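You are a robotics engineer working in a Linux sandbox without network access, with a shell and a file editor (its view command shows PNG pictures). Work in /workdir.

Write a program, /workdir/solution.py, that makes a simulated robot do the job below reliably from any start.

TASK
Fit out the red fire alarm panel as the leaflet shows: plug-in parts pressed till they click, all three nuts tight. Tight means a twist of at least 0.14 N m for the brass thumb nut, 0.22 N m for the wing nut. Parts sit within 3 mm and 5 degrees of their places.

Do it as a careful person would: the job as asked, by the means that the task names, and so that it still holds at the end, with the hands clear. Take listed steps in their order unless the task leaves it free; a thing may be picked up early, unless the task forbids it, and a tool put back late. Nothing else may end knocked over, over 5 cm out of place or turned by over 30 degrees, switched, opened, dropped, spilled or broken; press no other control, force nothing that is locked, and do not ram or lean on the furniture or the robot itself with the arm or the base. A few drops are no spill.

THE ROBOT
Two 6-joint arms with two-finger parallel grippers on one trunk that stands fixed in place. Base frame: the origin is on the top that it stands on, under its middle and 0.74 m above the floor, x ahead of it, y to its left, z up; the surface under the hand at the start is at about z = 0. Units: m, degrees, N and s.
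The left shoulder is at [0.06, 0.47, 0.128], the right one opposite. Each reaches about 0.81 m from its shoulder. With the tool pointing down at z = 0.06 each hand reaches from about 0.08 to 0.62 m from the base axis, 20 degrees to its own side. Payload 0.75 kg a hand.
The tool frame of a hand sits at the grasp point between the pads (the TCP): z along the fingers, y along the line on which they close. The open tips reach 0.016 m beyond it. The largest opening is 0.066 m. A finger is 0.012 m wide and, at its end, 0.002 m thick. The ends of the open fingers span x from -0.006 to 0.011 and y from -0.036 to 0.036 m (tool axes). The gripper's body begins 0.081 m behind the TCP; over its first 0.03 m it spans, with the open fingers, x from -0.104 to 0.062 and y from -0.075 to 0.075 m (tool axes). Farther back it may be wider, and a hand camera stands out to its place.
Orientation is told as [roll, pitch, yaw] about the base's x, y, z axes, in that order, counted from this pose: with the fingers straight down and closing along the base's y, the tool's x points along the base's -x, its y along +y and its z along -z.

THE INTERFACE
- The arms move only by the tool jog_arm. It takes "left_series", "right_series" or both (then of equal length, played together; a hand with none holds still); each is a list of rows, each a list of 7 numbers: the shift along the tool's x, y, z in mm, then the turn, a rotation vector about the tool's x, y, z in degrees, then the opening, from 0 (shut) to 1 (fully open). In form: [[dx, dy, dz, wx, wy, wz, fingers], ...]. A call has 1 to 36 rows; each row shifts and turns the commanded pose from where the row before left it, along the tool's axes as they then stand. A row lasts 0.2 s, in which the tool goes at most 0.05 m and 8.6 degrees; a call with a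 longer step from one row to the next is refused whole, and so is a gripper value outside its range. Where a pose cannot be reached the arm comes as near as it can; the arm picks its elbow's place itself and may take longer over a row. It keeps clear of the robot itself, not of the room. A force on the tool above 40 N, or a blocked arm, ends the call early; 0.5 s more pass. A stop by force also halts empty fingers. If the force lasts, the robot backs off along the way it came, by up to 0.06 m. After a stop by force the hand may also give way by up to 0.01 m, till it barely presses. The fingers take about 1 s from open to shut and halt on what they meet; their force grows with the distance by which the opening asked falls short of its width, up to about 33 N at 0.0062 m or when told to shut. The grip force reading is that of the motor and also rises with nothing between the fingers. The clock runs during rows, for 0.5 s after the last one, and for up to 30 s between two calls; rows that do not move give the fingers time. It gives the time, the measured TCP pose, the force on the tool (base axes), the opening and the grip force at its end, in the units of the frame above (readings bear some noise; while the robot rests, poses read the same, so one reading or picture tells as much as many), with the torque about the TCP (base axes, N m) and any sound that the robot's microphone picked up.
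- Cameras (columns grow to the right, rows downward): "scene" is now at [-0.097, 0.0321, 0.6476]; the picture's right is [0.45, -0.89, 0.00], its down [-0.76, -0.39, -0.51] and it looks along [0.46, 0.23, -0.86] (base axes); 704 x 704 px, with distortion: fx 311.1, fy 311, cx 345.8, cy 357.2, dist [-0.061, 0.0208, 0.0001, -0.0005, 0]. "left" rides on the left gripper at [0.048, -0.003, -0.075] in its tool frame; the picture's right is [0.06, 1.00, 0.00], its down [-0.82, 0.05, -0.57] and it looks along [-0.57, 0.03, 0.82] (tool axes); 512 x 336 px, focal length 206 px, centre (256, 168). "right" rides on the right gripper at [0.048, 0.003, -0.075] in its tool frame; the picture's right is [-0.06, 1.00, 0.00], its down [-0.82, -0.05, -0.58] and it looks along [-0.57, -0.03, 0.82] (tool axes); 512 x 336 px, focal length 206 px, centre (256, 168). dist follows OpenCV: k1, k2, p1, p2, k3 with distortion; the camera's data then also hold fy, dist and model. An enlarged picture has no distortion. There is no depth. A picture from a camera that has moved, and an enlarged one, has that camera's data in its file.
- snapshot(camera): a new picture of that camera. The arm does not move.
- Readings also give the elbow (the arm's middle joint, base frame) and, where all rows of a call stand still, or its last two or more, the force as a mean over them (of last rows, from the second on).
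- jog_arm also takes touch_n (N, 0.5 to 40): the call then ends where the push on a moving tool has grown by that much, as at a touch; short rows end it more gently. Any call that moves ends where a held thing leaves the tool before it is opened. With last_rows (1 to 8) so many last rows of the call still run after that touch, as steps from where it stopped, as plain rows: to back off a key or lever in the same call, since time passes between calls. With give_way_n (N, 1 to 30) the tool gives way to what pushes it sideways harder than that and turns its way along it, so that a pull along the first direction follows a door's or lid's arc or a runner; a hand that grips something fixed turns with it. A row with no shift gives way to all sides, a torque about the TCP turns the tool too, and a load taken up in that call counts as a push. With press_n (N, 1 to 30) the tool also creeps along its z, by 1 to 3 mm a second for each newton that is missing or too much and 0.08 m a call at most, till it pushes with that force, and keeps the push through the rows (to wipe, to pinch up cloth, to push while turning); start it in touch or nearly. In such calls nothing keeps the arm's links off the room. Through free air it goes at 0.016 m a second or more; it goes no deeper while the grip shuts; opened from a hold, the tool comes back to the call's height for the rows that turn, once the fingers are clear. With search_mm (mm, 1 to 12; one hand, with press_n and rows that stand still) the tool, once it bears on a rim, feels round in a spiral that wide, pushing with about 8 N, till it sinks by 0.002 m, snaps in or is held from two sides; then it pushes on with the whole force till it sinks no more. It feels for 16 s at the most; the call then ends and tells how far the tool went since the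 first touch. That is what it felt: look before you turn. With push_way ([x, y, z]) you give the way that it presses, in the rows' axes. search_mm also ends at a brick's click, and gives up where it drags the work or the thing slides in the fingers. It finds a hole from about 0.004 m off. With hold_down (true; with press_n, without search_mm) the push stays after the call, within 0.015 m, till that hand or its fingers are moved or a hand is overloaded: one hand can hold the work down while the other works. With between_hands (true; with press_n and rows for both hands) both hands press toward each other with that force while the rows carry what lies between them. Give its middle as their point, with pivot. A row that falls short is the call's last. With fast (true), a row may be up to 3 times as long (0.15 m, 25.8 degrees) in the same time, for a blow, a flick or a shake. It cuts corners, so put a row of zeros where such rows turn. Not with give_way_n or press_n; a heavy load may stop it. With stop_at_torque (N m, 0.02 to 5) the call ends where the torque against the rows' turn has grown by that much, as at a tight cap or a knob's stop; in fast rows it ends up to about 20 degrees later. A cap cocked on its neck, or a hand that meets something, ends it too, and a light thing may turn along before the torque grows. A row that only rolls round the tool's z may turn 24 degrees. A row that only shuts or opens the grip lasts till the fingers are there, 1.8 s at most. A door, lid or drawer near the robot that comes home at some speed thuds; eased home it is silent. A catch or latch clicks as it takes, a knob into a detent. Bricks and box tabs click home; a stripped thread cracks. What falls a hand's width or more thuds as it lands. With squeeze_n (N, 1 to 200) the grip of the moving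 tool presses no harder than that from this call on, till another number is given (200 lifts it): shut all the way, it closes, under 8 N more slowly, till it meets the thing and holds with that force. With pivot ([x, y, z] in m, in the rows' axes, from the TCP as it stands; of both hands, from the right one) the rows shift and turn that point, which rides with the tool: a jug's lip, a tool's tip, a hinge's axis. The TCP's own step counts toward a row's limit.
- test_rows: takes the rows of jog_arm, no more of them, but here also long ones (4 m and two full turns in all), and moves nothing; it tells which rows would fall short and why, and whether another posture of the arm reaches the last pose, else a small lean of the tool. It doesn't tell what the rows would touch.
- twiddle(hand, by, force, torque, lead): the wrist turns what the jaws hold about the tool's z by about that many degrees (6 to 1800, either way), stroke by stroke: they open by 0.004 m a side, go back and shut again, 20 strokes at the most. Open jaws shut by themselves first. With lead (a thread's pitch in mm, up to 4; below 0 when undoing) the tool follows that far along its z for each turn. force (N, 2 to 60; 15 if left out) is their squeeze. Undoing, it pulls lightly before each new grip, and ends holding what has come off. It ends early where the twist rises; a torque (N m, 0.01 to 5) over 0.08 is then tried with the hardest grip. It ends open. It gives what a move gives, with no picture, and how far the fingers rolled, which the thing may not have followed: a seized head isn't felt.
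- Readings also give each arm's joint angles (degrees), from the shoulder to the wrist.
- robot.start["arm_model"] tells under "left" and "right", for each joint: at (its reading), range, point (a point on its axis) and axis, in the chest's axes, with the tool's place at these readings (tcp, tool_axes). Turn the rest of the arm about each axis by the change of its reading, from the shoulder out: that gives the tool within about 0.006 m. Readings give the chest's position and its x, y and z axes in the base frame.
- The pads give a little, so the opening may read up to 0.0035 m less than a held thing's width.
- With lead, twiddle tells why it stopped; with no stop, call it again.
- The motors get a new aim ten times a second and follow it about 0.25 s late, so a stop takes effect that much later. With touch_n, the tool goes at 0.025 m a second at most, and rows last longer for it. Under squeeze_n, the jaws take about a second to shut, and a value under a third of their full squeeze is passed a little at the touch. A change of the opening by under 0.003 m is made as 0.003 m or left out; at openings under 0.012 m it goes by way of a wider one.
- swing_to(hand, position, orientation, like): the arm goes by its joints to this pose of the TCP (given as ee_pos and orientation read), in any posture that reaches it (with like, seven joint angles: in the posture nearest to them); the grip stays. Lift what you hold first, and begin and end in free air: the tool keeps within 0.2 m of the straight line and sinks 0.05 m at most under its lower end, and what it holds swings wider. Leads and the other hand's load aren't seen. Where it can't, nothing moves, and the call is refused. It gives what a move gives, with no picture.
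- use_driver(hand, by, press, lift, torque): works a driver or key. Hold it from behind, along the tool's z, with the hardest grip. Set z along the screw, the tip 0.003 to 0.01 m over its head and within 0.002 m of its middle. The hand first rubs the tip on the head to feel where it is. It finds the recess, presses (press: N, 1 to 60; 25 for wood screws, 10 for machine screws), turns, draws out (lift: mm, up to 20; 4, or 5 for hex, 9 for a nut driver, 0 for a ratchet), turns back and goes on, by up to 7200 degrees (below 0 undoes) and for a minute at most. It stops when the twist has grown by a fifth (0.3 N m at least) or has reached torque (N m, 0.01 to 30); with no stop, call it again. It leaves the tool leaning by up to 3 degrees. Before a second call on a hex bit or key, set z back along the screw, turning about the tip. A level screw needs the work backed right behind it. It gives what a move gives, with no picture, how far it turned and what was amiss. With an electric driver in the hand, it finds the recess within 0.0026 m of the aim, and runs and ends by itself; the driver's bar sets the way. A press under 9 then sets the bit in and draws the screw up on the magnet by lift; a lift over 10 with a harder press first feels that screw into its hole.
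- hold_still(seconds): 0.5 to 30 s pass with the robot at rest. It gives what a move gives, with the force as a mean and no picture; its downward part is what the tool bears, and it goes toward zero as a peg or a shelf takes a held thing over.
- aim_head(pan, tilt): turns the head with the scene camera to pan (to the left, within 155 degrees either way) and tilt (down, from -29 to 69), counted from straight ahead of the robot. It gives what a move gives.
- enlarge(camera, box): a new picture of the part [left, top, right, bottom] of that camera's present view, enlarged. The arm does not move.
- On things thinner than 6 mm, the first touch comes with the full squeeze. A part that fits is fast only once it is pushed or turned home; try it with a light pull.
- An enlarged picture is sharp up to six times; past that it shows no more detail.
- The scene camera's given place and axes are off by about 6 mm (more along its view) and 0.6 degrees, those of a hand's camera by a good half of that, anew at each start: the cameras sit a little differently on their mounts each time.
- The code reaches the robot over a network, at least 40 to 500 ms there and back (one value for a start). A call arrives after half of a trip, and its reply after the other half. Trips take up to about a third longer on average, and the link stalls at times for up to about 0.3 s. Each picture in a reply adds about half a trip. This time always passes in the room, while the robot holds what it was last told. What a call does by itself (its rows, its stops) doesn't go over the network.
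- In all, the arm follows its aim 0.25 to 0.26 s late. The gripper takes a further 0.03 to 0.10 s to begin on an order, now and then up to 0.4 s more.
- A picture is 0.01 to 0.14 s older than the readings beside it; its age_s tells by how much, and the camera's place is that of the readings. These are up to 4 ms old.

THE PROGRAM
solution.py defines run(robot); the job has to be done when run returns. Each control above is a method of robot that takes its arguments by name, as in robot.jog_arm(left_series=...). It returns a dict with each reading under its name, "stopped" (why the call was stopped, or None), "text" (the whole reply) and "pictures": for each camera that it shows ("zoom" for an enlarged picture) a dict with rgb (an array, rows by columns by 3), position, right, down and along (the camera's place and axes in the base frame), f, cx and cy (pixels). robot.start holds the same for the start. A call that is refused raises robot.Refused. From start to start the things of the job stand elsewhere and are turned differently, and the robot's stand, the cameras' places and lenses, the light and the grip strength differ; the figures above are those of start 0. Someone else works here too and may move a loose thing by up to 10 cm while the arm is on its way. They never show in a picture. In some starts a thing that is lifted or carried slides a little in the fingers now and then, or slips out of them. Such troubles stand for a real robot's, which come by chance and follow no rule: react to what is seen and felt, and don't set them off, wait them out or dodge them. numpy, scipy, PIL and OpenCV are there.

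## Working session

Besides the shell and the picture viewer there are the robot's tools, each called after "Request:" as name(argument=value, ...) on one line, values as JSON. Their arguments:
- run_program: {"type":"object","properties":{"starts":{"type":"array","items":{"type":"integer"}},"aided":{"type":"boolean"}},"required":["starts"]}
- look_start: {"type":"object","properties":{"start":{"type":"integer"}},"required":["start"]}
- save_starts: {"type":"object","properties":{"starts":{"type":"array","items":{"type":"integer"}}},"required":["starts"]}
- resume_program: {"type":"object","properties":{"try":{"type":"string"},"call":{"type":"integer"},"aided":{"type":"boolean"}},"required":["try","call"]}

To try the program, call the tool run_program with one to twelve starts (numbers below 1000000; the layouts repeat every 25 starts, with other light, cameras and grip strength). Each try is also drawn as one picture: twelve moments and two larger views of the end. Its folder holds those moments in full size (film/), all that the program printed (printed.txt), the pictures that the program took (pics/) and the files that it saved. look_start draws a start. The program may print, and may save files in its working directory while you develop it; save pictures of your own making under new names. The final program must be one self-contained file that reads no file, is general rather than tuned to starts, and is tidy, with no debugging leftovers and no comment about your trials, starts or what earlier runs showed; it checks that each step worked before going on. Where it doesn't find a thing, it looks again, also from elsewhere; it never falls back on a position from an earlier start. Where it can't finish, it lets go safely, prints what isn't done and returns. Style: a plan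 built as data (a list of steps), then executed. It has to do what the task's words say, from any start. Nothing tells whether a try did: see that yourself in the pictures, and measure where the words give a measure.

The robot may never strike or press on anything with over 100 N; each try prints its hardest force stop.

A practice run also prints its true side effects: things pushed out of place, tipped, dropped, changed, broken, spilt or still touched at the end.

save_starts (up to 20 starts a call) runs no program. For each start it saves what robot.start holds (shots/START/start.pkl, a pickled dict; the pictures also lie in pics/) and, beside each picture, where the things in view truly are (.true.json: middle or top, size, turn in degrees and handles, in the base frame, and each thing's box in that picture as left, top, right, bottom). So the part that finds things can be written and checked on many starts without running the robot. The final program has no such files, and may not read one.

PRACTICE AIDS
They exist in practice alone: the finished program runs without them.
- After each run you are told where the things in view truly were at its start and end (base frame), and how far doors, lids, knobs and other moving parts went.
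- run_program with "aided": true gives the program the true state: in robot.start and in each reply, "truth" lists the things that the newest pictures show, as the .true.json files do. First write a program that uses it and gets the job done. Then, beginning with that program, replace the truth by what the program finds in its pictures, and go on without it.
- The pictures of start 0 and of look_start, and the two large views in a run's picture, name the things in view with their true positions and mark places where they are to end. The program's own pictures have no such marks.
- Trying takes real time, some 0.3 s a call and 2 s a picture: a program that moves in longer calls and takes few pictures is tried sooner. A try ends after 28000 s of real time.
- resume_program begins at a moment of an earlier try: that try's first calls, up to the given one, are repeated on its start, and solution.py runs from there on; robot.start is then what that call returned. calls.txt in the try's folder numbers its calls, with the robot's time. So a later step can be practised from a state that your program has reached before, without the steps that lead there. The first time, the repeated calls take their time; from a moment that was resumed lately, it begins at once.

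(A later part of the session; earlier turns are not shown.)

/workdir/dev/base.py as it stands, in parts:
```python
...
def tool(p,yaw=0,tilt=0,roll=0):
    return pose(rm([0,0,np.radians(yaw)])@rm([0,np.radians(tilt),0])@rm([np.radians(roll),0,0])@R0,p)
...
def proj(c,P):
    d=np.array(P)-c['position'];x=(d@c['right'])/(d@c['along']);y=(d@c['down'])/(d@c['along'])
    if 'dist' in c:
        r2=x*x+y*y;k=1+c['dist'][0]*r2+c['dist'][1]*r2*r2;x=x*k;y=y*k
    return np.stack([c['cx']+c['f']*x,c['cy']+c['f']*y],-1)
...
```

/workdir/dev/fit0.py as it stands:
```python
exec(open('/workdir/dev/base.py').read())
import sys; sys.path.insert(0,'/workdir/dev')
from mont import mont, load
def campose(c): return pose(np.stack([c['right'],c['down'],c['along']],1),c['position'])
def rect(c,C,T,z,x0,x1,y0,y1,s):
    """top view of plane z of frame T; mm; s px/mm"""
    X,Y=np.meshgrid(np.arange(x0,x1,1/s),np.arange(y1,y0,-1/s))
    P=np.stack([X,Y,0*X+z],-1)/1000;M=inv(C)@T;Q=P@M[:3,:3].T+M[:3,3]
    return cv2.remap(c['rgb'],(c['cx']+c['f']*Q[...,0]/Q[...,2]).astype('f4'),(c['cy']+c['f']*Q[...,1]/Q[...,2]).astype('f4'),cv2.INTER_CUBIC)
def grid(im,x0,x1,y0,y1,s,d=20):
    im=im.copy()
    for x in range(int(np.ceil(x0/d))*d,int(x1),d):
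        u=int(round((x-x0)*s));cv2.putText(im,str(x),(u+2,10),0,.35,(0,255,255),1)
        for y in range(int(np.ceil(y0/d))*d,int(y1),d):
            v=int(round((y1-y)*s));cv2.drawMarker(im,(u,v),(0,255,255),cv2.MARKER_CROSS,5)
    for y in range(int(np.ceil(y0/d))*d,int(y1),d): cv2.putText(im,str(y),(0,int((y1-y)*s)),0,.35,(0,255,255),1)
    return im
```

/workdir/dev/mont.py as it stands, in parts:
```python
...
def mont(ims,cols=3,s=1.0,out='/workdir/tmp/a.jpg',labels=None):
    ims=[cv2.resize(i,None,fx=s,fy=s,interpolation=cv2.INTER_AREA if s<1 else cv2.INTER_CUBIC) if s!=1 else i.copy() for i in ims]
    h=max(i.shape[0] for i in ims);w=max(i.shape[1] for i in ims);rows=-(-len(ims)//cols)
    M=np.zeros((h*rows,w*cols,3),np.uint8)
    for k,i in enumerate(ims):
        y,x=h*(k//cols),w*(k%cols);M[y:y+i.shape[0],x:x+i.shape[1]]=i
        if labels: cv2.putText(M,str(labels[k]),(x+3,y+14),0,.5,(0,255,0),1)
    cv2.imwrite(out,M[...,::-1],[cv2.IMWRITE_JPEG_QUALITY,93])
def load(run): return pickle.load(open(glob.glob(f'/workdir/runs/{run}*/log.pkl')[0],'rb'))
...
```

Request:
run_program(starts=[0,1,2,3,4,5,6,7,8,9,10,11], aided=true)

```text
start 0: the program ran to its end; ended at 31 s after 34 calls; force stops 0; side effects: none; picture: runs/007_start0/film.png
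truly, at the start (base frame, m): red panel case middle [0.341, 0.292, 0.042], turned -89.0 degrees; main circuit board middle [0.233, 0.691, 0.028], turned -173.0 degrees; standby battery middle [0.483, 0.623, 0.031], turned -10.0 degrees; standby battery middle [0.517, 0.556, 0.031], turned -175.0 degrees; power supply middle [0.405, 0.517, 0.023], turned 86.0 degrees; yellow battery strap middle [0.492, 0.301, 0.006], turned -94.0 degrees; orange terminal plug middle [0.37, -0.095, 0.013], turned 48.0 degrees; blue terminal plug middle [0.502, 0.175, 0.007], turned 25.0 degrees; yellow terminal plug middle [0.136, 0.18, 0.007], turned -18.0 degrees; white terminal plug middle [0.211, 0.02, 0.013], turned -11.0 degrees; blue zone card middle [0.42, 0.063, 0.026], turned -90.0 degrees; blue zone card middle [0.42, 0.011, 0.026], turned -90.0 degrees; grey relay middle [0.275, 0.037, 0.014], turned 6.0 degrees; grey relay middle [0.419, -0.055, 0.014], turned -125.0 degrees; red fuse carrier middle [0.335, 0.099, 0.009], turned -27.0 degrees; red fuse carrier middle [0.347, -0.166, 0.005], turned -9.0 degrees
truly, at the end (base frame, m): red panel case middle [0.341, 0.292, 0.042], turned -89.0 degrees; main circuit board middle [0.233, 0.691, 0.028], turned -173.0 degrees; standby battery middle [0.483, 0.623, 0.031], turned -10.0 degrees; standby battery middle [0.517, 0.556, 0.031], turned -175.0 degrees; power supply middle [0.405, 0.517, 0.023], turned 86.0 degrees; yellow battery strap middle [0.492, 0.301, 0.006], turned -94.0 degrees; orange terminal plug middle [0.37, -0.095, 0.013], turned 48.0 degrees; blue terminal plug middle [0.502, 0.175, 0.007], turned 25.0 degrees; yellow terminal plug middle [0.136, 0.18, 0.007], turned -18.0 degrees; white terminal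 plug middle [0.211, 0.02, 0.013], turned -11.0 degrees; blue zone card middle [0.42, 0.063, 0.026], turned -90.0 degrees; blue zone card middle [0.42, 0.011, 0.026], turned -90.0 degrees; grey relay middle [0.275, 0.037, 0.014], turned 6.0 degrees; grey relay middle [0.419, -0.055, 0.014], turned -125.0 degrees; red fuse carrier middle [0.335, 0.099, 0.009], turned -27.0 degrees; red fuse carrier middle [0.347, -0.166, 0.005], turned -9.0 degrees

start 1: the program ran to its end; ended at 20 s after 34 calls; force stops 0; side effects: none; picture: runs/007_start1/film.png
truly, at the start (base frame, m): red panel case middle [0.35, 0.03, 0.042], turned -90.0 degrees; main circuit board middle [0.175, 0.295, 0.024], turned -7.0 degrees; standby battery middle [0.421, 0.315, 0.031], turned 150.0 degrees; standby battery middle [0.437, 0.43, 0.031], turned 62.0 degrees; power supply middle [0.614, 0.333, 0.023], turned 4.0 degrees; yellow battery strap middle [0.204, -0.071, 0.006], turned -94.0 degrees; orange terminal plug middle [0.488, -0.323, 0.01], turned 1.0 degrees; blue terminal plug middle [0.122, 0.052, 0.007], turned 51.0 degrees; yellow terminal plug middle [0.13, -0.12, 0.007], turned -16.0 degrees; white terminal plug middle [0.465, -0.267, 0.013], turned -43.0 degrees; blue zone card middle [0.42, -0.187, 0.026], turned -90.0 degrees; blue zone card middle [0.42, -0.239, 0.026], turned -90.0 degrees; grey relay middle [0.148, -0.049, 0.008], turned 99.0 degrees; grey relay middle [0.184, -0.395, 0.008], turned -97.0 degrees; red fuse carrier middle [0.532, -0.233, 0.005], turned -18.0 degrees; red fuse carrier middle [0.467, -0.214, 0.011], turned -117.0 degrees
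truly, at the end (base frame, m): red panel case middle [0.35, 0.03, 0.042], turned -90.0 degrees; main circuit board middle [0.175, 0.295, 0.024], turned -7.0 degrees; standby battery middle [0.421, 0.315, 0.031], turned 150.0 degrees; standby battery middle [0.437, 0.43, 0.031], turned 62.0 degrees; power supply middle [0.614, 0.333, 0.023], turned 4.0 degrees; yellow battery strap middle [0.204, -0.071, 0.006], turned -94.0 degrees; orange terminal plug middle [0.488, -0.323, 0.01], turned 1.0 degrees; blue terminal plug middle [0.122, 0.052, 0.007], turned 51.0 degrees; yellow terminal plug middle [0.13, -0.12, 0.007], turned -16.0 degrees; white terminal plug middle [0.465, -0.267, 0.013], turned -43.0 degrees; blue zone card middle [0.42, -0.187, 0.026], turned -90.0 degrees; blue zone card middle [0.42, -0.239, 0.026], turned -90.0 degrees; grey relay middle [0.148, -0.049, 0.008], turned 99.0 degrees; grey relay middle [0.184, -0.395, 0.008], turned -97.0 degrees; red fuse carrier middle [0.532, -0.233, 0.005], turned -18.0 degrees; red fuse carrier middle [0.467, -0.214, 0.011], turned -117.0 degrees

start 2: the program ran to its end; ended at 19 s after 35 calls; force stops 0; side effects: none; picture: runs/007_start2/film.png
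truly, at the start (base frame, m): red panel case middle [0.336, 0.189, 0.042], turned -92.0 degrees; main circuit board middle [0.252, 0.566, 0.027], turned -93.0 degrees; standby battery middle [0.46, 0.545, 0.031], turned 85.0 degrees; standby battery middle [0.389, 0.448, 0.031], turned -96.0 degrees; power supply middle [0.163, 0.221, 0.023], turned -8.0 degrees; yellow battery strap middle [0.495, 0.218, 0.006], turned -88.0 degrees; orange terminal plug middle [0.51, -0.068, 0.007], turned 88.0 degrees; blue terminal plug middle [0.126, -0.152, 0.012], turned -138.0 degrees; yellow terminal plug middle [0.225, -0.096, 0.013], turned -63.0 degrees; white terminal plug middle [0.166, 0.094, 0.007], turned -169.0 degrees; blue zone card middle [0.342, -0.034, 0.026], turned -91.0 degrees; blue zone card middle [0.341, -0.086, 0.026], turned -91.0 degrees; grey relay middle [0.444, -0.077, 0.008], turned -15.0 degrees; grey relay middle [0.489, 0.094, 0.008], turned -36.0 degrees; red fuse carrier middle [0.489, 0.035, 0.005], turned -74.0 degrees; red fuse carrier middle [0.25, -0.052, 0.011], turned -17.0 degrees
truly, at the end (base frame, m): red panel case middle [0.336, 0.189, 0.042], turned -92.0 degrees; standby battery middle [0.46, 0.545, 0.031], turned 85.0 degrees; standby battery middle [0.389, 0.448, 0.031], turned -96.0 degrees; power supply middle [0.163, 0.221, 0.023], turned -8.0 degrees; yellow battery strap middle [0.495, 0.218, 0.006], turned -88.0 degrees; orange terminal plug middle [0.51, -0.068, 0.007], turned 88.0 degrees; blue terminal plug middle [0.126, -0.152, 0.012], turned -138.0 degrees; yellow terminal plug middle [0.225, -0.096, 0.013], turned -63.0 degrees; white terminal plug middle [0.166, 0.094, 0.007], turned -169.0 degrees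; blue zone card middle [0.342, -0.034, 0.026], turned -91.0 degrees; blue zone card middle [0.341, -0.086, 0.026], turned -91.0 degrees; grey relay middle [0.444, -0.077, 0.008], turned -15.0 degrees; grey relay middle [0.489, 0.094, 0.008], turned -36.0 degrees; red fuse carrier middle [0.489, 0.035, 0.005], turned -74.0 degrees; red fuse carrier middle [0.25, -0.052, 0.011], turned -17.0 degrees; round buzzer middle [0.324, -0.293, 0.008], turned 8.0 degrees

start 3: the program ran to its end; ended at 25 s after 35 calls; force stops 0; side effects: none; picture: runs/007_start3/film.png
truly, at the start (base frame, m): red panel case middle [0.35, 0.13, 0.042], turned -90.0 degrees; main circuit board middle [0.296, 0.536, 0.028], turned 74.0 degrees; standby battery middle [0.577, 0.454, 0.031], turned -15.0 degrees; standby battery middle [0.443, 0.61, 0.031], turned 15.0 degrees; power supply middle [0.114, 0.315, 0.023], turned -152.0 degrees; yellow battery strap middle [0.505, 0.13, 0.006], turned -90.0 degrees; orange terminal plug middle [0.49, -0.26, 0.008], turned 79.0 degrees; blue terminal plug middle [0.148, -0.118, 0.007], turned 155.0 degrees; yellow terminal plug middle [0.195, -0.34, 0.007], turned 170.0 degrees; white terminal plug middle [0.354, -0.174, 0.013], turned -177.0 degrees; blue zone card middle [0.42, -0.087, 0.026], turned -90.0 degrees; blue zone card middle [0.42, -0.139, 0.026], turned -90.0 degrees; grey relay middle [0.346, -0.143, 0.014], turned 168.0 degrees; grey relay middle [0.155, -0.001, 0.008], turned -3.0 degrees; red fuse carrier middle [0.218, -0.062, 0.011], turned -155.0 degrees; red fuse carrier middle [0.305, -0.139, 0.011], turned 91.0 degrees
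truly, at the end (base frame, m): red panel case middle [0.35, 0.13, 0.042], turned -90.0 degrees; main circuit board middle [0.296, 0.536, 0.028], turned 74.0 degrees; standby battery middle [0.577, 0.454, 0.031], turned -15.0 degrees; standby battery middle [0.443, 0.61, 0.031], turned 15.0 degrees; power supply middle [0.114, 0.315, 0.023], turned -152.0 degrees; yellow battery strap middle [0.505, 0.13, 0.006], turned -90.0 degrees; orange terminal plug middle [0.49, -0.26, 0.008], turned 79.0 degrees; blue terminal plug middle [0.148, -0.118, 0.007], turned 155.0 degrees; yellow terminal plug middle [0.195, -0.34, 0.007], turned 170.0 degrees; white terminal plug middle [0.354, -0.174, 0.013], turned -177.0 degrees; blue zone card middle [0.42, -0.087, 0.026], turned -90.0 degrees; blue zone card middle [0.42, -0.139, 0.026], turned -90.0 degrees; grey relay middle [0.346, -0.143, 0.014], turned 168.0 degrees; grey relay middle [0.155, -0.001, 0.008], turned -3.0 degrees; red fuse carrier middle [0.218, -0.062, 0.011], turned -155.0 degrees; red fuse carrier middle [0.305, -0.139, 0.011], turned 91.0 degrees

start 4: the program ran to its end; ended at 12 s after 35 calls; force stops 0; side effects: none; picture: runs/007_start4/film.png
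truly, at the start (base frame, m): red panel case middle [0.35, -0.02, 0.042], turned -90.0 degrees; main circuit board middle [0.068, 0.238, 0.023], turned -168.0 degrees; standby battery middle [0.576, 0.309, 0.031], turned -113.0 degrees; standby battery middle [0.464, 0.353, 0.031], turned 53.0 degrees; power supply middle [0.301, 0.368, 0.023], turned -142.0 degrees; yellow battery strap middle [0.498, 0.04, 0.006], turned -92.0 degrees; orange terminal plug middle [0.127, -0.149, 0.007], turned -26.0 degrees; blue terminal plug middle [0.47, -0.231, 0.013], turned -90.0 degrees; yellow terminal plug middle [0.375, -0.378, 0.013], turned -58.0 degrees; white terminal plug middle [0.275, -0.487, 0.007], turned -118.0 degrees; blue zone card middle [0.42, -0.237, 0.026], turned -90.0 degrees; blue zone card middle [0.42, -0.289, 0.026], turned -90.0 degrees; grey relay middle [0.34, -0.507, 0.008], turned 93.0 degrees; grey relay middle [0.334, -0.46, 0.008], turned -95.0 degrees; red fuse carrier middle [0.167, -0.069, 0.005], turned -38.0 degrees; red fuse carrier middle [0.526, -0.319, 0.005], turned 35.0 degrees
truly, at the end (base frame, m): red panel case middle [0.35, -0.02, 0.042], turned -90.0 degrees; main circuit board middle [0.068, 0.238, 0.023], turned -168.0 degrees; standby battery middle [0.576, 0.309, 0.031], turned -113.0 degrees; standby battery middle [0.464, 0.353, 0.031], turned 53.0 degrees; power supply middle [0.301, 0.368, 0.023], turned -142.0 degrees; yellow battery strap middle [0.498, 0.04, 0.006], turned -92.0 degrees; orange terminal plug middle [0.127, -0.149, 0.007], turned -26.0 degrees; blue terminal plug middle [0.47, -0.231, 0.013], turned -90.0 degrees; yellow terminal plug middle [0.375, -0.378, 0.013], turned -58.0 degrees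; white terminal plug middle [0.275, -0.487, 0.007], turned -118.0 degrees; blue zone card middle [0.42, -0.237, 0.026], turned -90.0 degrees; blue zone card middle [0.42, -0.289, 0.026], turned -90.0 degrees; grey relay middle [0.34, -0.507, 0.008], turned 93.0 degrees; grey relay middle [0.334, -0.46, 0.008], turned -95.0 degrees; red fuse carrier middle [0.167, -0.069, 0.005], turned -38.0 degrees; red fuse carrier middle [0.526, -0.319, 0.005], turned 35.0 degrees

start 5: the program ran to its end; ended at 22 s after 34 calls; force stops 0; side effects: none; picture: runs/007_start5/film.png
truly, at the start (base frame, m): red panel case middle [0.343, -0.008, 0.042], turned -90.0 degrees; main circuit board middle [0.158, 0.296, 0.024], turned -11.0 degrees; standby battery middle [0.501, 0.345, 0.031], turned 179.0 degrees; standby battery middle [0.49, 0.183, 0.031], turned -88.0 degrees; power supply middle [0.382, 0.336, 0.023], turned 170.0 degrees; yellow battery strap middle [0.501, -0.068, 0.006], turned -90.0 degrees; orange terminal plug middle [0.287, -0.251, 0.013], turned -75.0 degrees; blue terminal plug middle [0.462, -0.24, 0.013], turned 81.0 degrees; yellow terminal plug middle [0.148, -0.079, 0.007], turned -89.0 degrees; white terminal plug middle [0.321, -0.48, 0.007], turned -123.0 degrees; blue zone card middle [0.42, -0.237, 0.026], turned -90.0 degrees; blue zone card middle [0.42, -0.289, 0.026], turned -90.0 degrees; grey relay middle [0.105, -0.087, 0.008], turned -19.0 degrees; grey relay middle [0.213, -0.34, 0.014], turned 177.0 degrees; red fuse carrier middle [0.533, -0.301, 0.005], turned 154.0 degrees; red fuse carrier middle [0.165, -0.324, 0.005], turned -43.0 degrees
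truly, at the end (base frame, m): red panel case middle [0.343, -0.008, 0.042], turned -90.0 degrees; main circuit board middle [0.158, 0.296, 0.024], turned -11.0 degrees; standby battery middle [0.501, 0.345, 0.031], turned 179.0 degrees; standby battery middle [0.49, 0.183, 0.031], turned -88.0 degrees; power supply middle [0.382, 0.336, 0.023], turned 170.0 degrees; yellow battery strap middle [0.501, -0.068, 0.006], turned -90.0 degrees; orange terminal plug middle [0.287, -0.251, 0.013], turned -75.0 degrees; blue terminal plug middle [0.462, -0.24, 0.013], turned 81.0 degrees; yellow terminal plug middle [0.148, -0.079, 0.007], turned -89.0 degrees; white terminal plug middle [0.321, -0.48, 0.007], turned -123.0 degrees; blue zone card middle [0.42, -0.237, 0.026], turned -90.0 degrees; blue zone card middle [0.42, -0.289, 0.026], turned -90.0 degrees; grey relay middle [0.105, -0.087, 0.008], turned -19.0 degrees; grey relay middle [0.213, -0.34, 0.014], turned 177.0 degrees; red fuse carrier middle [0.533, -0.301, 0.005], turned 154.0 degrees; red fuse carrier middle [0.165, -0.324, 0.005], turned -43.0 degrees

start 6: the program ran to its end; ended at 14 s after 34 calls; force stops 0; side effects: none; picture: runs/007_start6/film.png
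truly, at the start (base frame, m): red panel case middle [0.35, -0.02, 0.042], turned -90.0 degrees; main circuit board middle [0.223, 0.291, 0.029], turned -118.0 degrees; standby battery middle [0.405, 0.402, 0.031], turned -25.0 degrees; standby battery middle [0.583, 0.345, 0.031], turned 25.0 degrees; power supply middle [0.391, 0.223, 0.023], turned 102.0 degrees; yellow battery strap middle [0.548, 0.249, 0.006], turned 173.0 degrees; orange terminal plug middle [0.421, -0.388, 0.013], turned 114.0 degrees; blue terminal plug middle [0.428, -0.321, 0.013], turned -41.0 degrees; yellow terminal plug middle [0.136, -0.312, 0.007], turned 44.0 degrees; white terminal plug middle [0.641, -0.395, 0.007], turned 158.0 degrees; blue zone card middle [0.42, -0.237, 0.026], turned -90.0 degrees; blue zone card middle [0.42, -0.289, 0.026], turned -90.0 degrees; grey relay middle [0.182, 0.053, 0.008], turned 57.0 degrees; grey relay middle [0.467, -0.473, 0.008], turned -135.0 degrees; red fuse carrier middle [0.437, -0.203, 0.009], turned -177.0 degrees; red fuse carrier middle [0.175, -0.098, 0.005], turned 110.0 degrees
truly, at the end (base frame, m): red panel case middle [0.35, -0.02, 0.042], turned -90.0 degrees; main circuit board middle [0.223, 0.291, 0.029], turned -118.0 degrees; standby battery middle [0.405, 0.402, 0.031], turned -25.0 degrees; standby battery middle [0.583, 0.345, 0.031], turned 25.0 degrees; power supply middle [0.391, 0.223, 0.023], turned 102.0 degrees; yellow battery strap middle [0.548, 0.249, 0.006], turned 173.0 degrees; orange terminal plug middle [0.421, -0.388, 0.013], turned 114.0 degrees; blue terminal plug middle [0.428, -0.321, 0.013], turned -41.0 degrees; yellow terminal plug middle [0.136, -0.312, 0.007], turned 44.0 degrees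; white terminal plug middle [0.641, -0.395, 0.007], turned 158.0 degrees; blue zone card middle [0.42, -0.237, 0.026], turned -90.0 degrees; blue zone card middle [0.42, -0.289, 0.026], turned -90.0 degrees; grey relay middle [0.182, 0.053, 0.008], turned 57.0 degrees; grey relay middle [0.467, -0.473, 0.008], turned -135.0 degrees; red fuse carrier middle [0.437, -0.203, 0.009], turned -177.0 degrees; red fuse carrier middle [0.175, -0.098, 0.005], turned 110.0 degrees

start 7: the program ran to its end; ended at 18 s after 34 calls; force stops 0; side effects: none; picture: runs/007_start7/film.png
truly, at the start (base frame, m): red panel case middle [0.34, 0.285, 0.042], turned -94.0 degrees; main circuit board middle [0.188, 0.654, 0.029], turned 55.0 degrees; standby battery middle [0.436, 0.607, 0.031], turned -14.0 degrees; standby battery middle [0.466, 0.68, 0.031], turned 154.0 degrees; power supply middle [0.382, 0.528, 0.023], turned -74.0 degrees; yellow battery strap middle [0.501, 0.299, 0.006], turned -87.0 degrees; orange terminal plug middle [0.392, -0.122, 0.013], turned -59.0 degrees; blue terminal plug middle [0.366, 0.063, 0.013], turned -83.0 degrees; yellow terminal plug middle [0.501, 0.064, 0.007], turned 18.0 degrees; white terminal plug middle [0.347, -0.101, 0.013], turned 54.0 degrees; blue zone card middle [0.415, 0.044, 0.026], turned -90.0 degrees; blue zone card middle [0.415, -0.008, 0.026], turned -90.0 degrees; grey relay middle [0.456, 0.079, 0.012], turned 90.0 degrees; grey relay middle [0.142, 0.173, 0.008], turned -92.0 degrees; red fuse carrier middle [0.11, 0.088, 0.005], turned -12.0 degrees; red fuse carrier middle [0.125, 0.231, 0.005], turned -87.0 degrees
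truly, at the end (base frame, m): red panel case middle [0.34, 0.285, 0.042], turned -94.0 degrees; main circuit board middle [0.188, 0.654, 0.029], turned 55.0 degrees; standby battery middle [0.436, 0.607, 0.031], turned -14.0 degrees; standby battery middle [0.466, 0.68, 0.031], turned 154.0 degrees; power supply middle [0.382, 0.528, 0.023], turned -74.0 degrees; yellow battery strap middle [0.501, 0.299, 0.006], turned -87.0 degrees; orange terminal plug middle [0.392, -0.122, 0.013], turned -59.0 degrees; blue terminal plug middle [0.366, 0.063, 0.013], turned -83.0 degrees; yellow terminal plug middle [0.501, 0.064, 0.007], turned 18.0 degrees; white terminal plug middle [0.347, -0.101, 0.013], turned 54.0 degrees; blue zone card middle [0.415, 0.044, 0.026], turned -90.0 degrees; blue zone card middle [0.415, -0.008, 0.026], turned -90.0 degrees; grey relay middle [0.456, 0.079, 0.012], turned 90.0 degrees; grey relay middle [0.142, 0.173, 0.008], turned -92.0 degrees; red fuse carrier middle [0.11, 0.088, 0.005], turned -12.0 degrees; red fuse carrier middle [0.125, 0.231, 0.005], turned -87.0 degrees

start 8: the program ran to its end; ended at 14 s after 34 calls; force stops 0; side effects: none; picture: runs/007_start8/film.png
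truly, at the start (base frame, m): red panel case middle [0.211, 0.194, 0.042], turned -85.0 degrees; main circuit board middle [0.384, 0.564, 0.014], turned 76.0 degrees; standby battery middle [0.398, 0.383, 0.031], turned 108.0 degrees; standby battery middle [0.579, 0.499, 0.031], turned 66.0 degrees; power supply middle [0.427, 0.203, 0.023], turned 7.0 degrees; yellow battery strap middle [0.497, 0.137, 0.006], turned -90.0 degrees; orange terminal plug middle [0.128, -0.041, 0.007], turned 124.0 degrees; blue terminal plug middle [0.459, 0.025, 0.007], turned -14.0 degrees; yellow terminal plug middle [0.417, -0.265, 0.007], turned 158.0 degrees; white terminal plug middle [0.119, -0.19, 0.007], turned -46.0 degrees; blue zone card middle [0.42, -0.037, 0.026], turned -90.0 degrees; blue zone card middle [0.42, -0.089, 0.026], turned -90.0 degrees; grey relay middle [0.522, -0.264, 0.008], turned -74.0 degrees; grey relay middle [0.265, 0.006, 0.011], turned 90.0 degrees; red fuse carrier middle [0.266, -0.105, 0.011], turned 82.0 degrees; red fuse carrier middle [0.168, 0.003, 0.005], turned -89.0 degrees
truly, at the end (base frame, m): red panel case middle [0.211, 0.194, 0.042], turned -85.0 degrees; main circuit board middle [0.384, 0.564, 0.014], turned 76.0 degrees; standby battery middle [0.398, 0.383, 0.031], turned 108.0 degrees; standby battery middle [0.579, 0.499, 0.031], turned 66.0 degrees; power supply middle [0.427, 0.203, 0.023], turned 7.0 degrees; yellow battery strap middle [0.497, 0.137, 0.006], turned -90.0 degrees; orange terminal plug middle [0.128, -0.041, 0.007], turned 124.0 degrees; blue terminal plug middle [0.459, 0.025, 0.007], turned -14.0 degrees; yellow terminal plug middle [0.417, -0.265, 0.007], turned 158.0 degrees; white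 terminal plug middle [0.119, -0.19, 0.007], turned -46.0 degrees; blue zone card middle [0.42, -0.037, 0.026], turned -90.0 degrees; blue zone card middle [0.42, -0.089, 0.026], turned -90.0 degrees; grey relay middle [0.522, -0.264, 0.008], turned -74.0 degrees; grey relay middle [0.265, 0.006, 0.011], turned 90.0 degrees; red fuse carrier middle [0.266, -0.105, 0.011], turned 82.0 degrees; red fuse carrier middle [0.168, 0.003, 0.005], turned -89.0 degrees

start 9: the program ran to its end; ended at 22 s after 36 calls; force stops 0; side effects: none; picture: runs/007_start9/film.png
truly, at the start (base frame, m): red panel case middle [0.336, 0.285, 0.042], turned -95.0 degrees; main circuit board middle [0.224, 0.711, 0.026], turned 53.0 degrees; standby battery middle [0.435, 0.687, 0.031], turned 85.0 degrees; standby battery middle [0.522, 0.589, 0.031], turned 103.0 degrees; power supply middle [0.449, 0.555, 0.023], turned -1.0 degrees; yellow battery strap middle [0.505, 0.28, 0.006], turned -90.0 degrees; orange terminal plug middle [0.449, -0.019, 0.013], turned -30.0 degrees; blue terminal plug middle [0.283, 0.053, 0.013], turned -152.0 degrees; yellow terminal plug middle [0.445, -0.162, 0.007], turned -111.0 degrees; white terminal plug middle [0.16, 0.065, 0.007], turned 78.0 degrees; blue zone card middle [0.42, 0.063, 0.026], turned -90.0 degrees; blue zone card middle [0.42, 0.011, 0.026], turned -90.0 degrees; grey relay middle [0.102, 0.321, 0.008], turned 51.0 degrees; grey relay middle [0.598, 0.034, 0.008], turned -102.0 degrees; red fuse carrier middle [0.402, -0.15, 0.005], turned 105.0 degrees; red fuse carrier middle [0.537, -0.01, 0.005], turned -6.0 degrees
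truly, at the end (base frame, m): red panel case middle [0.336, 0.285, 0.042], turned -95.0 degrees; main circuit board middle [0.224, 0.711, 0.026], turned 53.0 degrees; standby battery middle [0.522, 0.589, 0.031], turned 103.0 degrees; yellow battery strap middle [0.505, 0.28, 0.006], turned -90.0 degrees; orange terminal plug middle [0.449, -0.019, 0.013], turned -30.0 degrees; blue terminal plug middle [0.283, 0.053, 0.013], turned -152.0 degrees; yellow terminal plug middle [0.445, -0.162, 0.007], turned -111.0 degrees; white terminal plug middle [0.16, 0.065, 0.007], turned 78.0 degrees; blue zone card middle [0.42, 0.063, 0.026], turned -90.0 degrees; blue zone card middle [0.42, 0.011, 0.026], turned -90.0 degrees; grey relay middle [0.102, 0.321, 0.008], turned 51.0 degrees; grey relay middle [0.598, 0.034, 0.008], turned -102.0 degrees; red fuse carrier middle [0.402, -0.15, 0.005], turned 105.0 degrees; red fuse carrier middle [0.537, -0.01, 0.005], turned -6.0 degrees; round buzzer middle [0.502, 0.158, 0.008], turned -136.0 degrees; wing nut middle [0.226, -0.097, 0.014], turned -102.0 degrees

start 10: the program ran to its end; ended at 21 s after 34 calls; force stops 0; side effects: none; picture: runs/007_start10/film.png
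truly, at the start (base frame, m): red panel case middle [0.334, -0.01, 0.042], turned -88.0 degrees; main circuit board middle [0.275, 0.333, 0.029], turned -92.0 degrees; standby battery middle [0.153, 0.284, 0.031], turned 132.0 degrees; standby battery middle [0.525, 0.401, 0.031], turned -41.0 degrees; power supply middle [0.403, 0.207, 0.023], turned 105.0 degrees; yellow battery strap middle [0.497, 0.058, 0.006], turned -83.0 degrees; orange terminal plug middle [0.285, -0.215, 0.013], turned 31.0 degrees; blue terminal plug middle [0.331, -0.407, 0.018], turned -78.0 degrees; yellow terminal plug middle [0.106, -0.102, 0.007], turned -122.0 degrees; white terminal plug middle [0.347, -0.471, 0.007], turned 124.0 degrees; blue zone card middle [0.42, -0.237, 0.026], turned -90.0 degrees; blue zone card middle [0.42, -0.289, 0.026], turned -90.0 degrees; grey relay middle [0.174, -0.009, 0.008], turned 169.0 degrees; grey relay middle [0.308, -0.42, 0.014], turned -87.0 degrees; red fuse carrier middle [0.049, -0.18, 0.005], turned 58.0 degrees; red fuse carrier middle [0.065, -0.318, 0.005], turned -155.0 degrees
truly, at the end (base frame, m): red panel case middle [0.334, -0.01, 0.042], turned -88.0 degrees; main circuit board middle [0.275, 0.333, 0.029], turned -92.0 degrees; standby battery middle [0.153, 0.284, 0.031], turned 132.0 degrees; standby battery middle [0.525, 0.401, 0.031], turned -41.0 degrees; power supply middle [0.403, 0.207, 0.023], turned 105.0 degrees; yellow battery strap middle [0.497, 0.058, 0.006], turned -83.0 degrees; orange terminal plug middle [0.285, -0.215, 0.013], turned 31.0 degrees; blue terminal plug middle [0.331, -0.407, 0.018], turned -78.0 degrees; yellow terminal plug middle [0.106, -0.102, 0.007], turned -122.0 degrees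; white terminal plug middle [0.347, -0.471, 0.007], turned 124.0 degrees; blue zone card middle [0.42, -0.237, 0.026], turned -90.0 degrees; blue zone card middle [0.42, -0.289, 0.026], turned -90.0 degrees; grey relay middle [0.174, -0.009, 0.008], turned 169.0 degrees; grey relay middle [0.308, -0.42, 0.014], turned -87.0 degrees; red fuse carrier middle [0.049, -0.18, 0.005], turned 58.0 degrees; red fuse carrier middle [0.065, -0.318, 0.005], turned -155.0 degrees

start 11: the program ran to its end; ended at 13 s after 34 calls; force stops 0; side effects: none; picture: runs/007_start11/film.png
truly, at the start (base frame, m): red panel case middle [0.35, 0.03, 0.042], turned -90.0 degrees; main circuit board middle [0.253, 0.321, 0.029], turned 151.0 degrees; standby battery middle [0.522, 0.314, 0.031], turned -68.0 degrees; standby battery middle [0.423, 0.512, 0.031], turned 67.0 degrees; power supply middle [0.144, 0.057, 0.023], turned 173.0 degrees; yellow battery strap middle [0.499, -0.018, 0.006], turned -95.0 degrees; orange terminal plug middle [0.159, -0.212, 0.007], turned 33.0 degrees; blue terminal plug middle [0.562, -0.264, 0.007], turned 132.0 degrees; yellow terminal plug middle [0.32, -0.229, 0.013], turned -103.0 degrees; white terminal plug middle [0.465, -0.409, 0.007], turned 101.0 degrees; blue zone card middle [0.42, -0.187, 0.026], turned -90.0 degrees; blue zone card middle [0.42, -0.239, 0.026], turned -90.0 degrees; grey relay middle [0.459, -0.356, 0.014], turned 21.0 degrees; grey relay middle [0.142, -0.276, 0.008], turned 104.0 degrees; red fuse carrier middle [0.199, 0.008, 0.005], turned -21.0 degrees; red fuse carrier middle [0.139, -0.128, 0.005], turned -29.0 degrees
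truly, at the end (base frame, m): red panel case middle [0.35, 0.03, 0.042], turned -90.0 degrees; main circuit board middle [0.253, 0.321, 0.029], turned 151.0 degrees; standby battery middle [0.522, 0.314, 0.031], turned -68.0 degrees; standby battery middle [0.423, 0.512, 0.031], turned 67.0 degrees; power supply middle [0.144, 0.057, 0.023], turned 173.0 degrees; yellow battery strap middle [0.499, -0.018, 0.006], turned -95.0 degrees; orange terminal plug middle [0.159, -0.212, 0.007], turned 33.0 degrees; blue terminal plug middle [0.562, -0.264, 0.007], turned 132.0 degrees; yellow terminal plug middle [0.32, -0.229, 0.013], turned -103.0 degrees; white terminal plug middle [0.465, -0.409, 0.007], turned 101.0 degrees; blue zone card middle [0.42, -0.187, 0.026], turned -90.0 degrees; blue zone card middle [0.42, -0.239, 0.026], turned -90.0 degrees; grey relay middle [0.459, -0.356, 0.014], turned 21.0 degrees; grey relay middle [0.142, -0.276, 0.008], turned 104.0 degrees; red fuse carrier middle [0.199, 0.008, 0.005], turned -21.0 degrees; red fuse carrier middle [0.139, -0.128, 0.005], turned -29.0 degrees
```

```bash
cd /workdir; for d in runs/007*; do echo $d $(stat -c %y $d/solution.py | cut -c12-19) $(stat -c %y $d/log.pkl| cut -c12-19); done; df -h /workdir | tail -1
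```

```text
runs/007_start0 07:24:51 07:26:15
runs/007_start1 07:24:02 07:25:27
runs/007_start10 07:24:22 07:25:48
runs/007_start11 07:24:48 07:26:03
runs/007_start2 07:23:59 07:25:22
runs/007_start3 07:24:23 07:25:53
runs/007_start4 07:24:45 07:25:59
runs/007_start5 07:24:01 07:25:24
runs/007_start6 07:24:51 07:26:04
runs/007_start7 07:24:22 07:25:48
runs/007_start8 07:24:01 07:25:19
runs/007_start9 07:24:25 07:25:56
/dev/vda        252G  2.1G   80G   3% /
```

```bash
cd /workdir
cat > tmp/t.py <<'EOF'
exec(open('dev/fit0.py').read())
rows={}
for s in range(12):
    L=load(f'007_start{s}/'[:-1]+'/../007_start%d'%s) if 0 else pickle.load(open(f'runs/007_start{s}/log.pkl','rb'))
    tr=L[-1]['truth']
    for t in tr:
        if not any(k in t['name'] for k in('plug','relay','fuse','card','battery','case','board','power')):
            rows.setdefault((t['name'],tuple(t['size'])),[]).append(f"{s}:{t['centre'][0]:.2f},{t['centre'][1]:.2f} t{t['tilt']} z{t['foot_top_z'][0]*1000:.0f}")
for k,v in rows.items(): print(k,*v)
ims=[];lab=[]
for key in ('nut','buzzer','display','relay','card'):
  n=0
  for s in range(12):
    L=pickle.load(open(f'runs/007_start{s}/log.pkl','rb'))
    for p in L[:-1]:
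        if key in p['tag'] and 'thumb' not in p['tag'] and n<(12 if key!='card' else 6):
            im=cv2.imdecode(p['rgb'],1);t=min((t for t in L[-1]['truth'] if t['name']==p['tag']),key=lambda t:np.hypot(*(proj(p,t['centre'])-352)))
            u,v=proj(p,t['centre']);h=(.06 if key in('display','card') else .035)*p['f']/.75
            ims.append(cv2.resize(cv2.getRectSubPix(im,(int(2*h),int(2*h)),(u,v)),(128,128),interpolation=cv2.INTER_AREA));lab.append(s);n+=1
mont(ims,12,labels=lab)
EOF
python3 tmp/t.py
```

```text
('round buzzer', (0.022, 0.022, 0.016)) 2:0.32,-0.29 t0 z0 3:0.18,0.14 t0 z0 4:0.33,-0.20 t0 z0 6:0.29,-0.24 t0 z6 9:0.50,0.16 t0 z0
('wing nut', (0.036, 0.015, 0.018)) 6:0.30,-0.42 t90 z-1 9:0.23,-0.10 t90 z6
```

View /workdir/tmp/a.jpg

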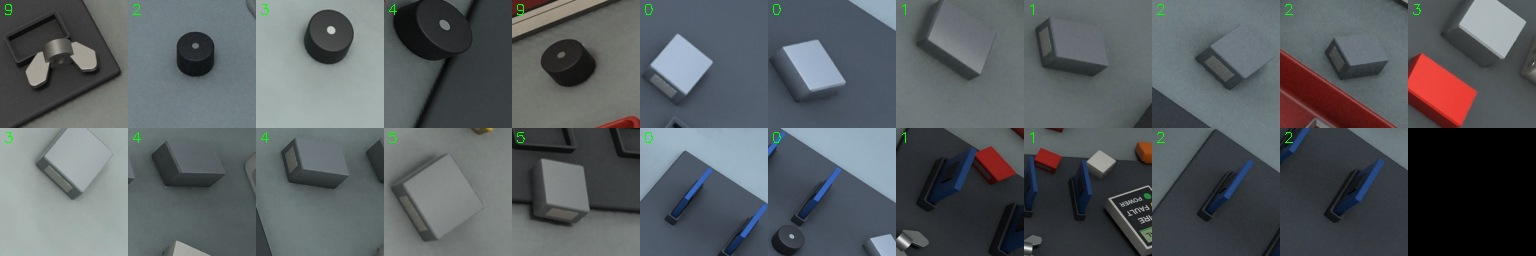

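```bash
cd /workdir && cat > tmp/t.py <<'EOF'
exec(open('dev/fit0.py').read())
def mosaic(s,x0=0,x1=.72,y0=-.62,y1=.82,r=.001):
    L=pickle.load(open(f'runs/007_start{s}/log.pkl','rb'))
    X,Y=np.meshgrid(np.arange(x1,x0,-r),np.arange(y1,y0,-r),indexing='ij');P=np.stack([X,Y,0*X+.008],-1)
    out=np.zeros(X.shape+(3,),np.uint8);best=np.full(X.shape,1e9)
    for p in L:
        if p['tag']=='tile':
            im=cv2.imdecode(p['rgb'],1);uv=proj(p,P).astype('f4');d=np.abs(uv-352).max(-1);m=(d<351)&(d<best)
            out[m]=cv2.remap(im,uv[...,0],uv[...,1],cv2.INTER_LINEAR)[m];best[m]=d[m]
    return out
ms=[(255*(mosaic(s,r=.0018)/255)**.8).astype('u1') for s in (1,2,6,7,8,9,10,11)]
mont(ms,2,labels=(1,2,6,7,8,9,10,11))
EOF
python3 tmp/t.py
```

```text
(no output)
```

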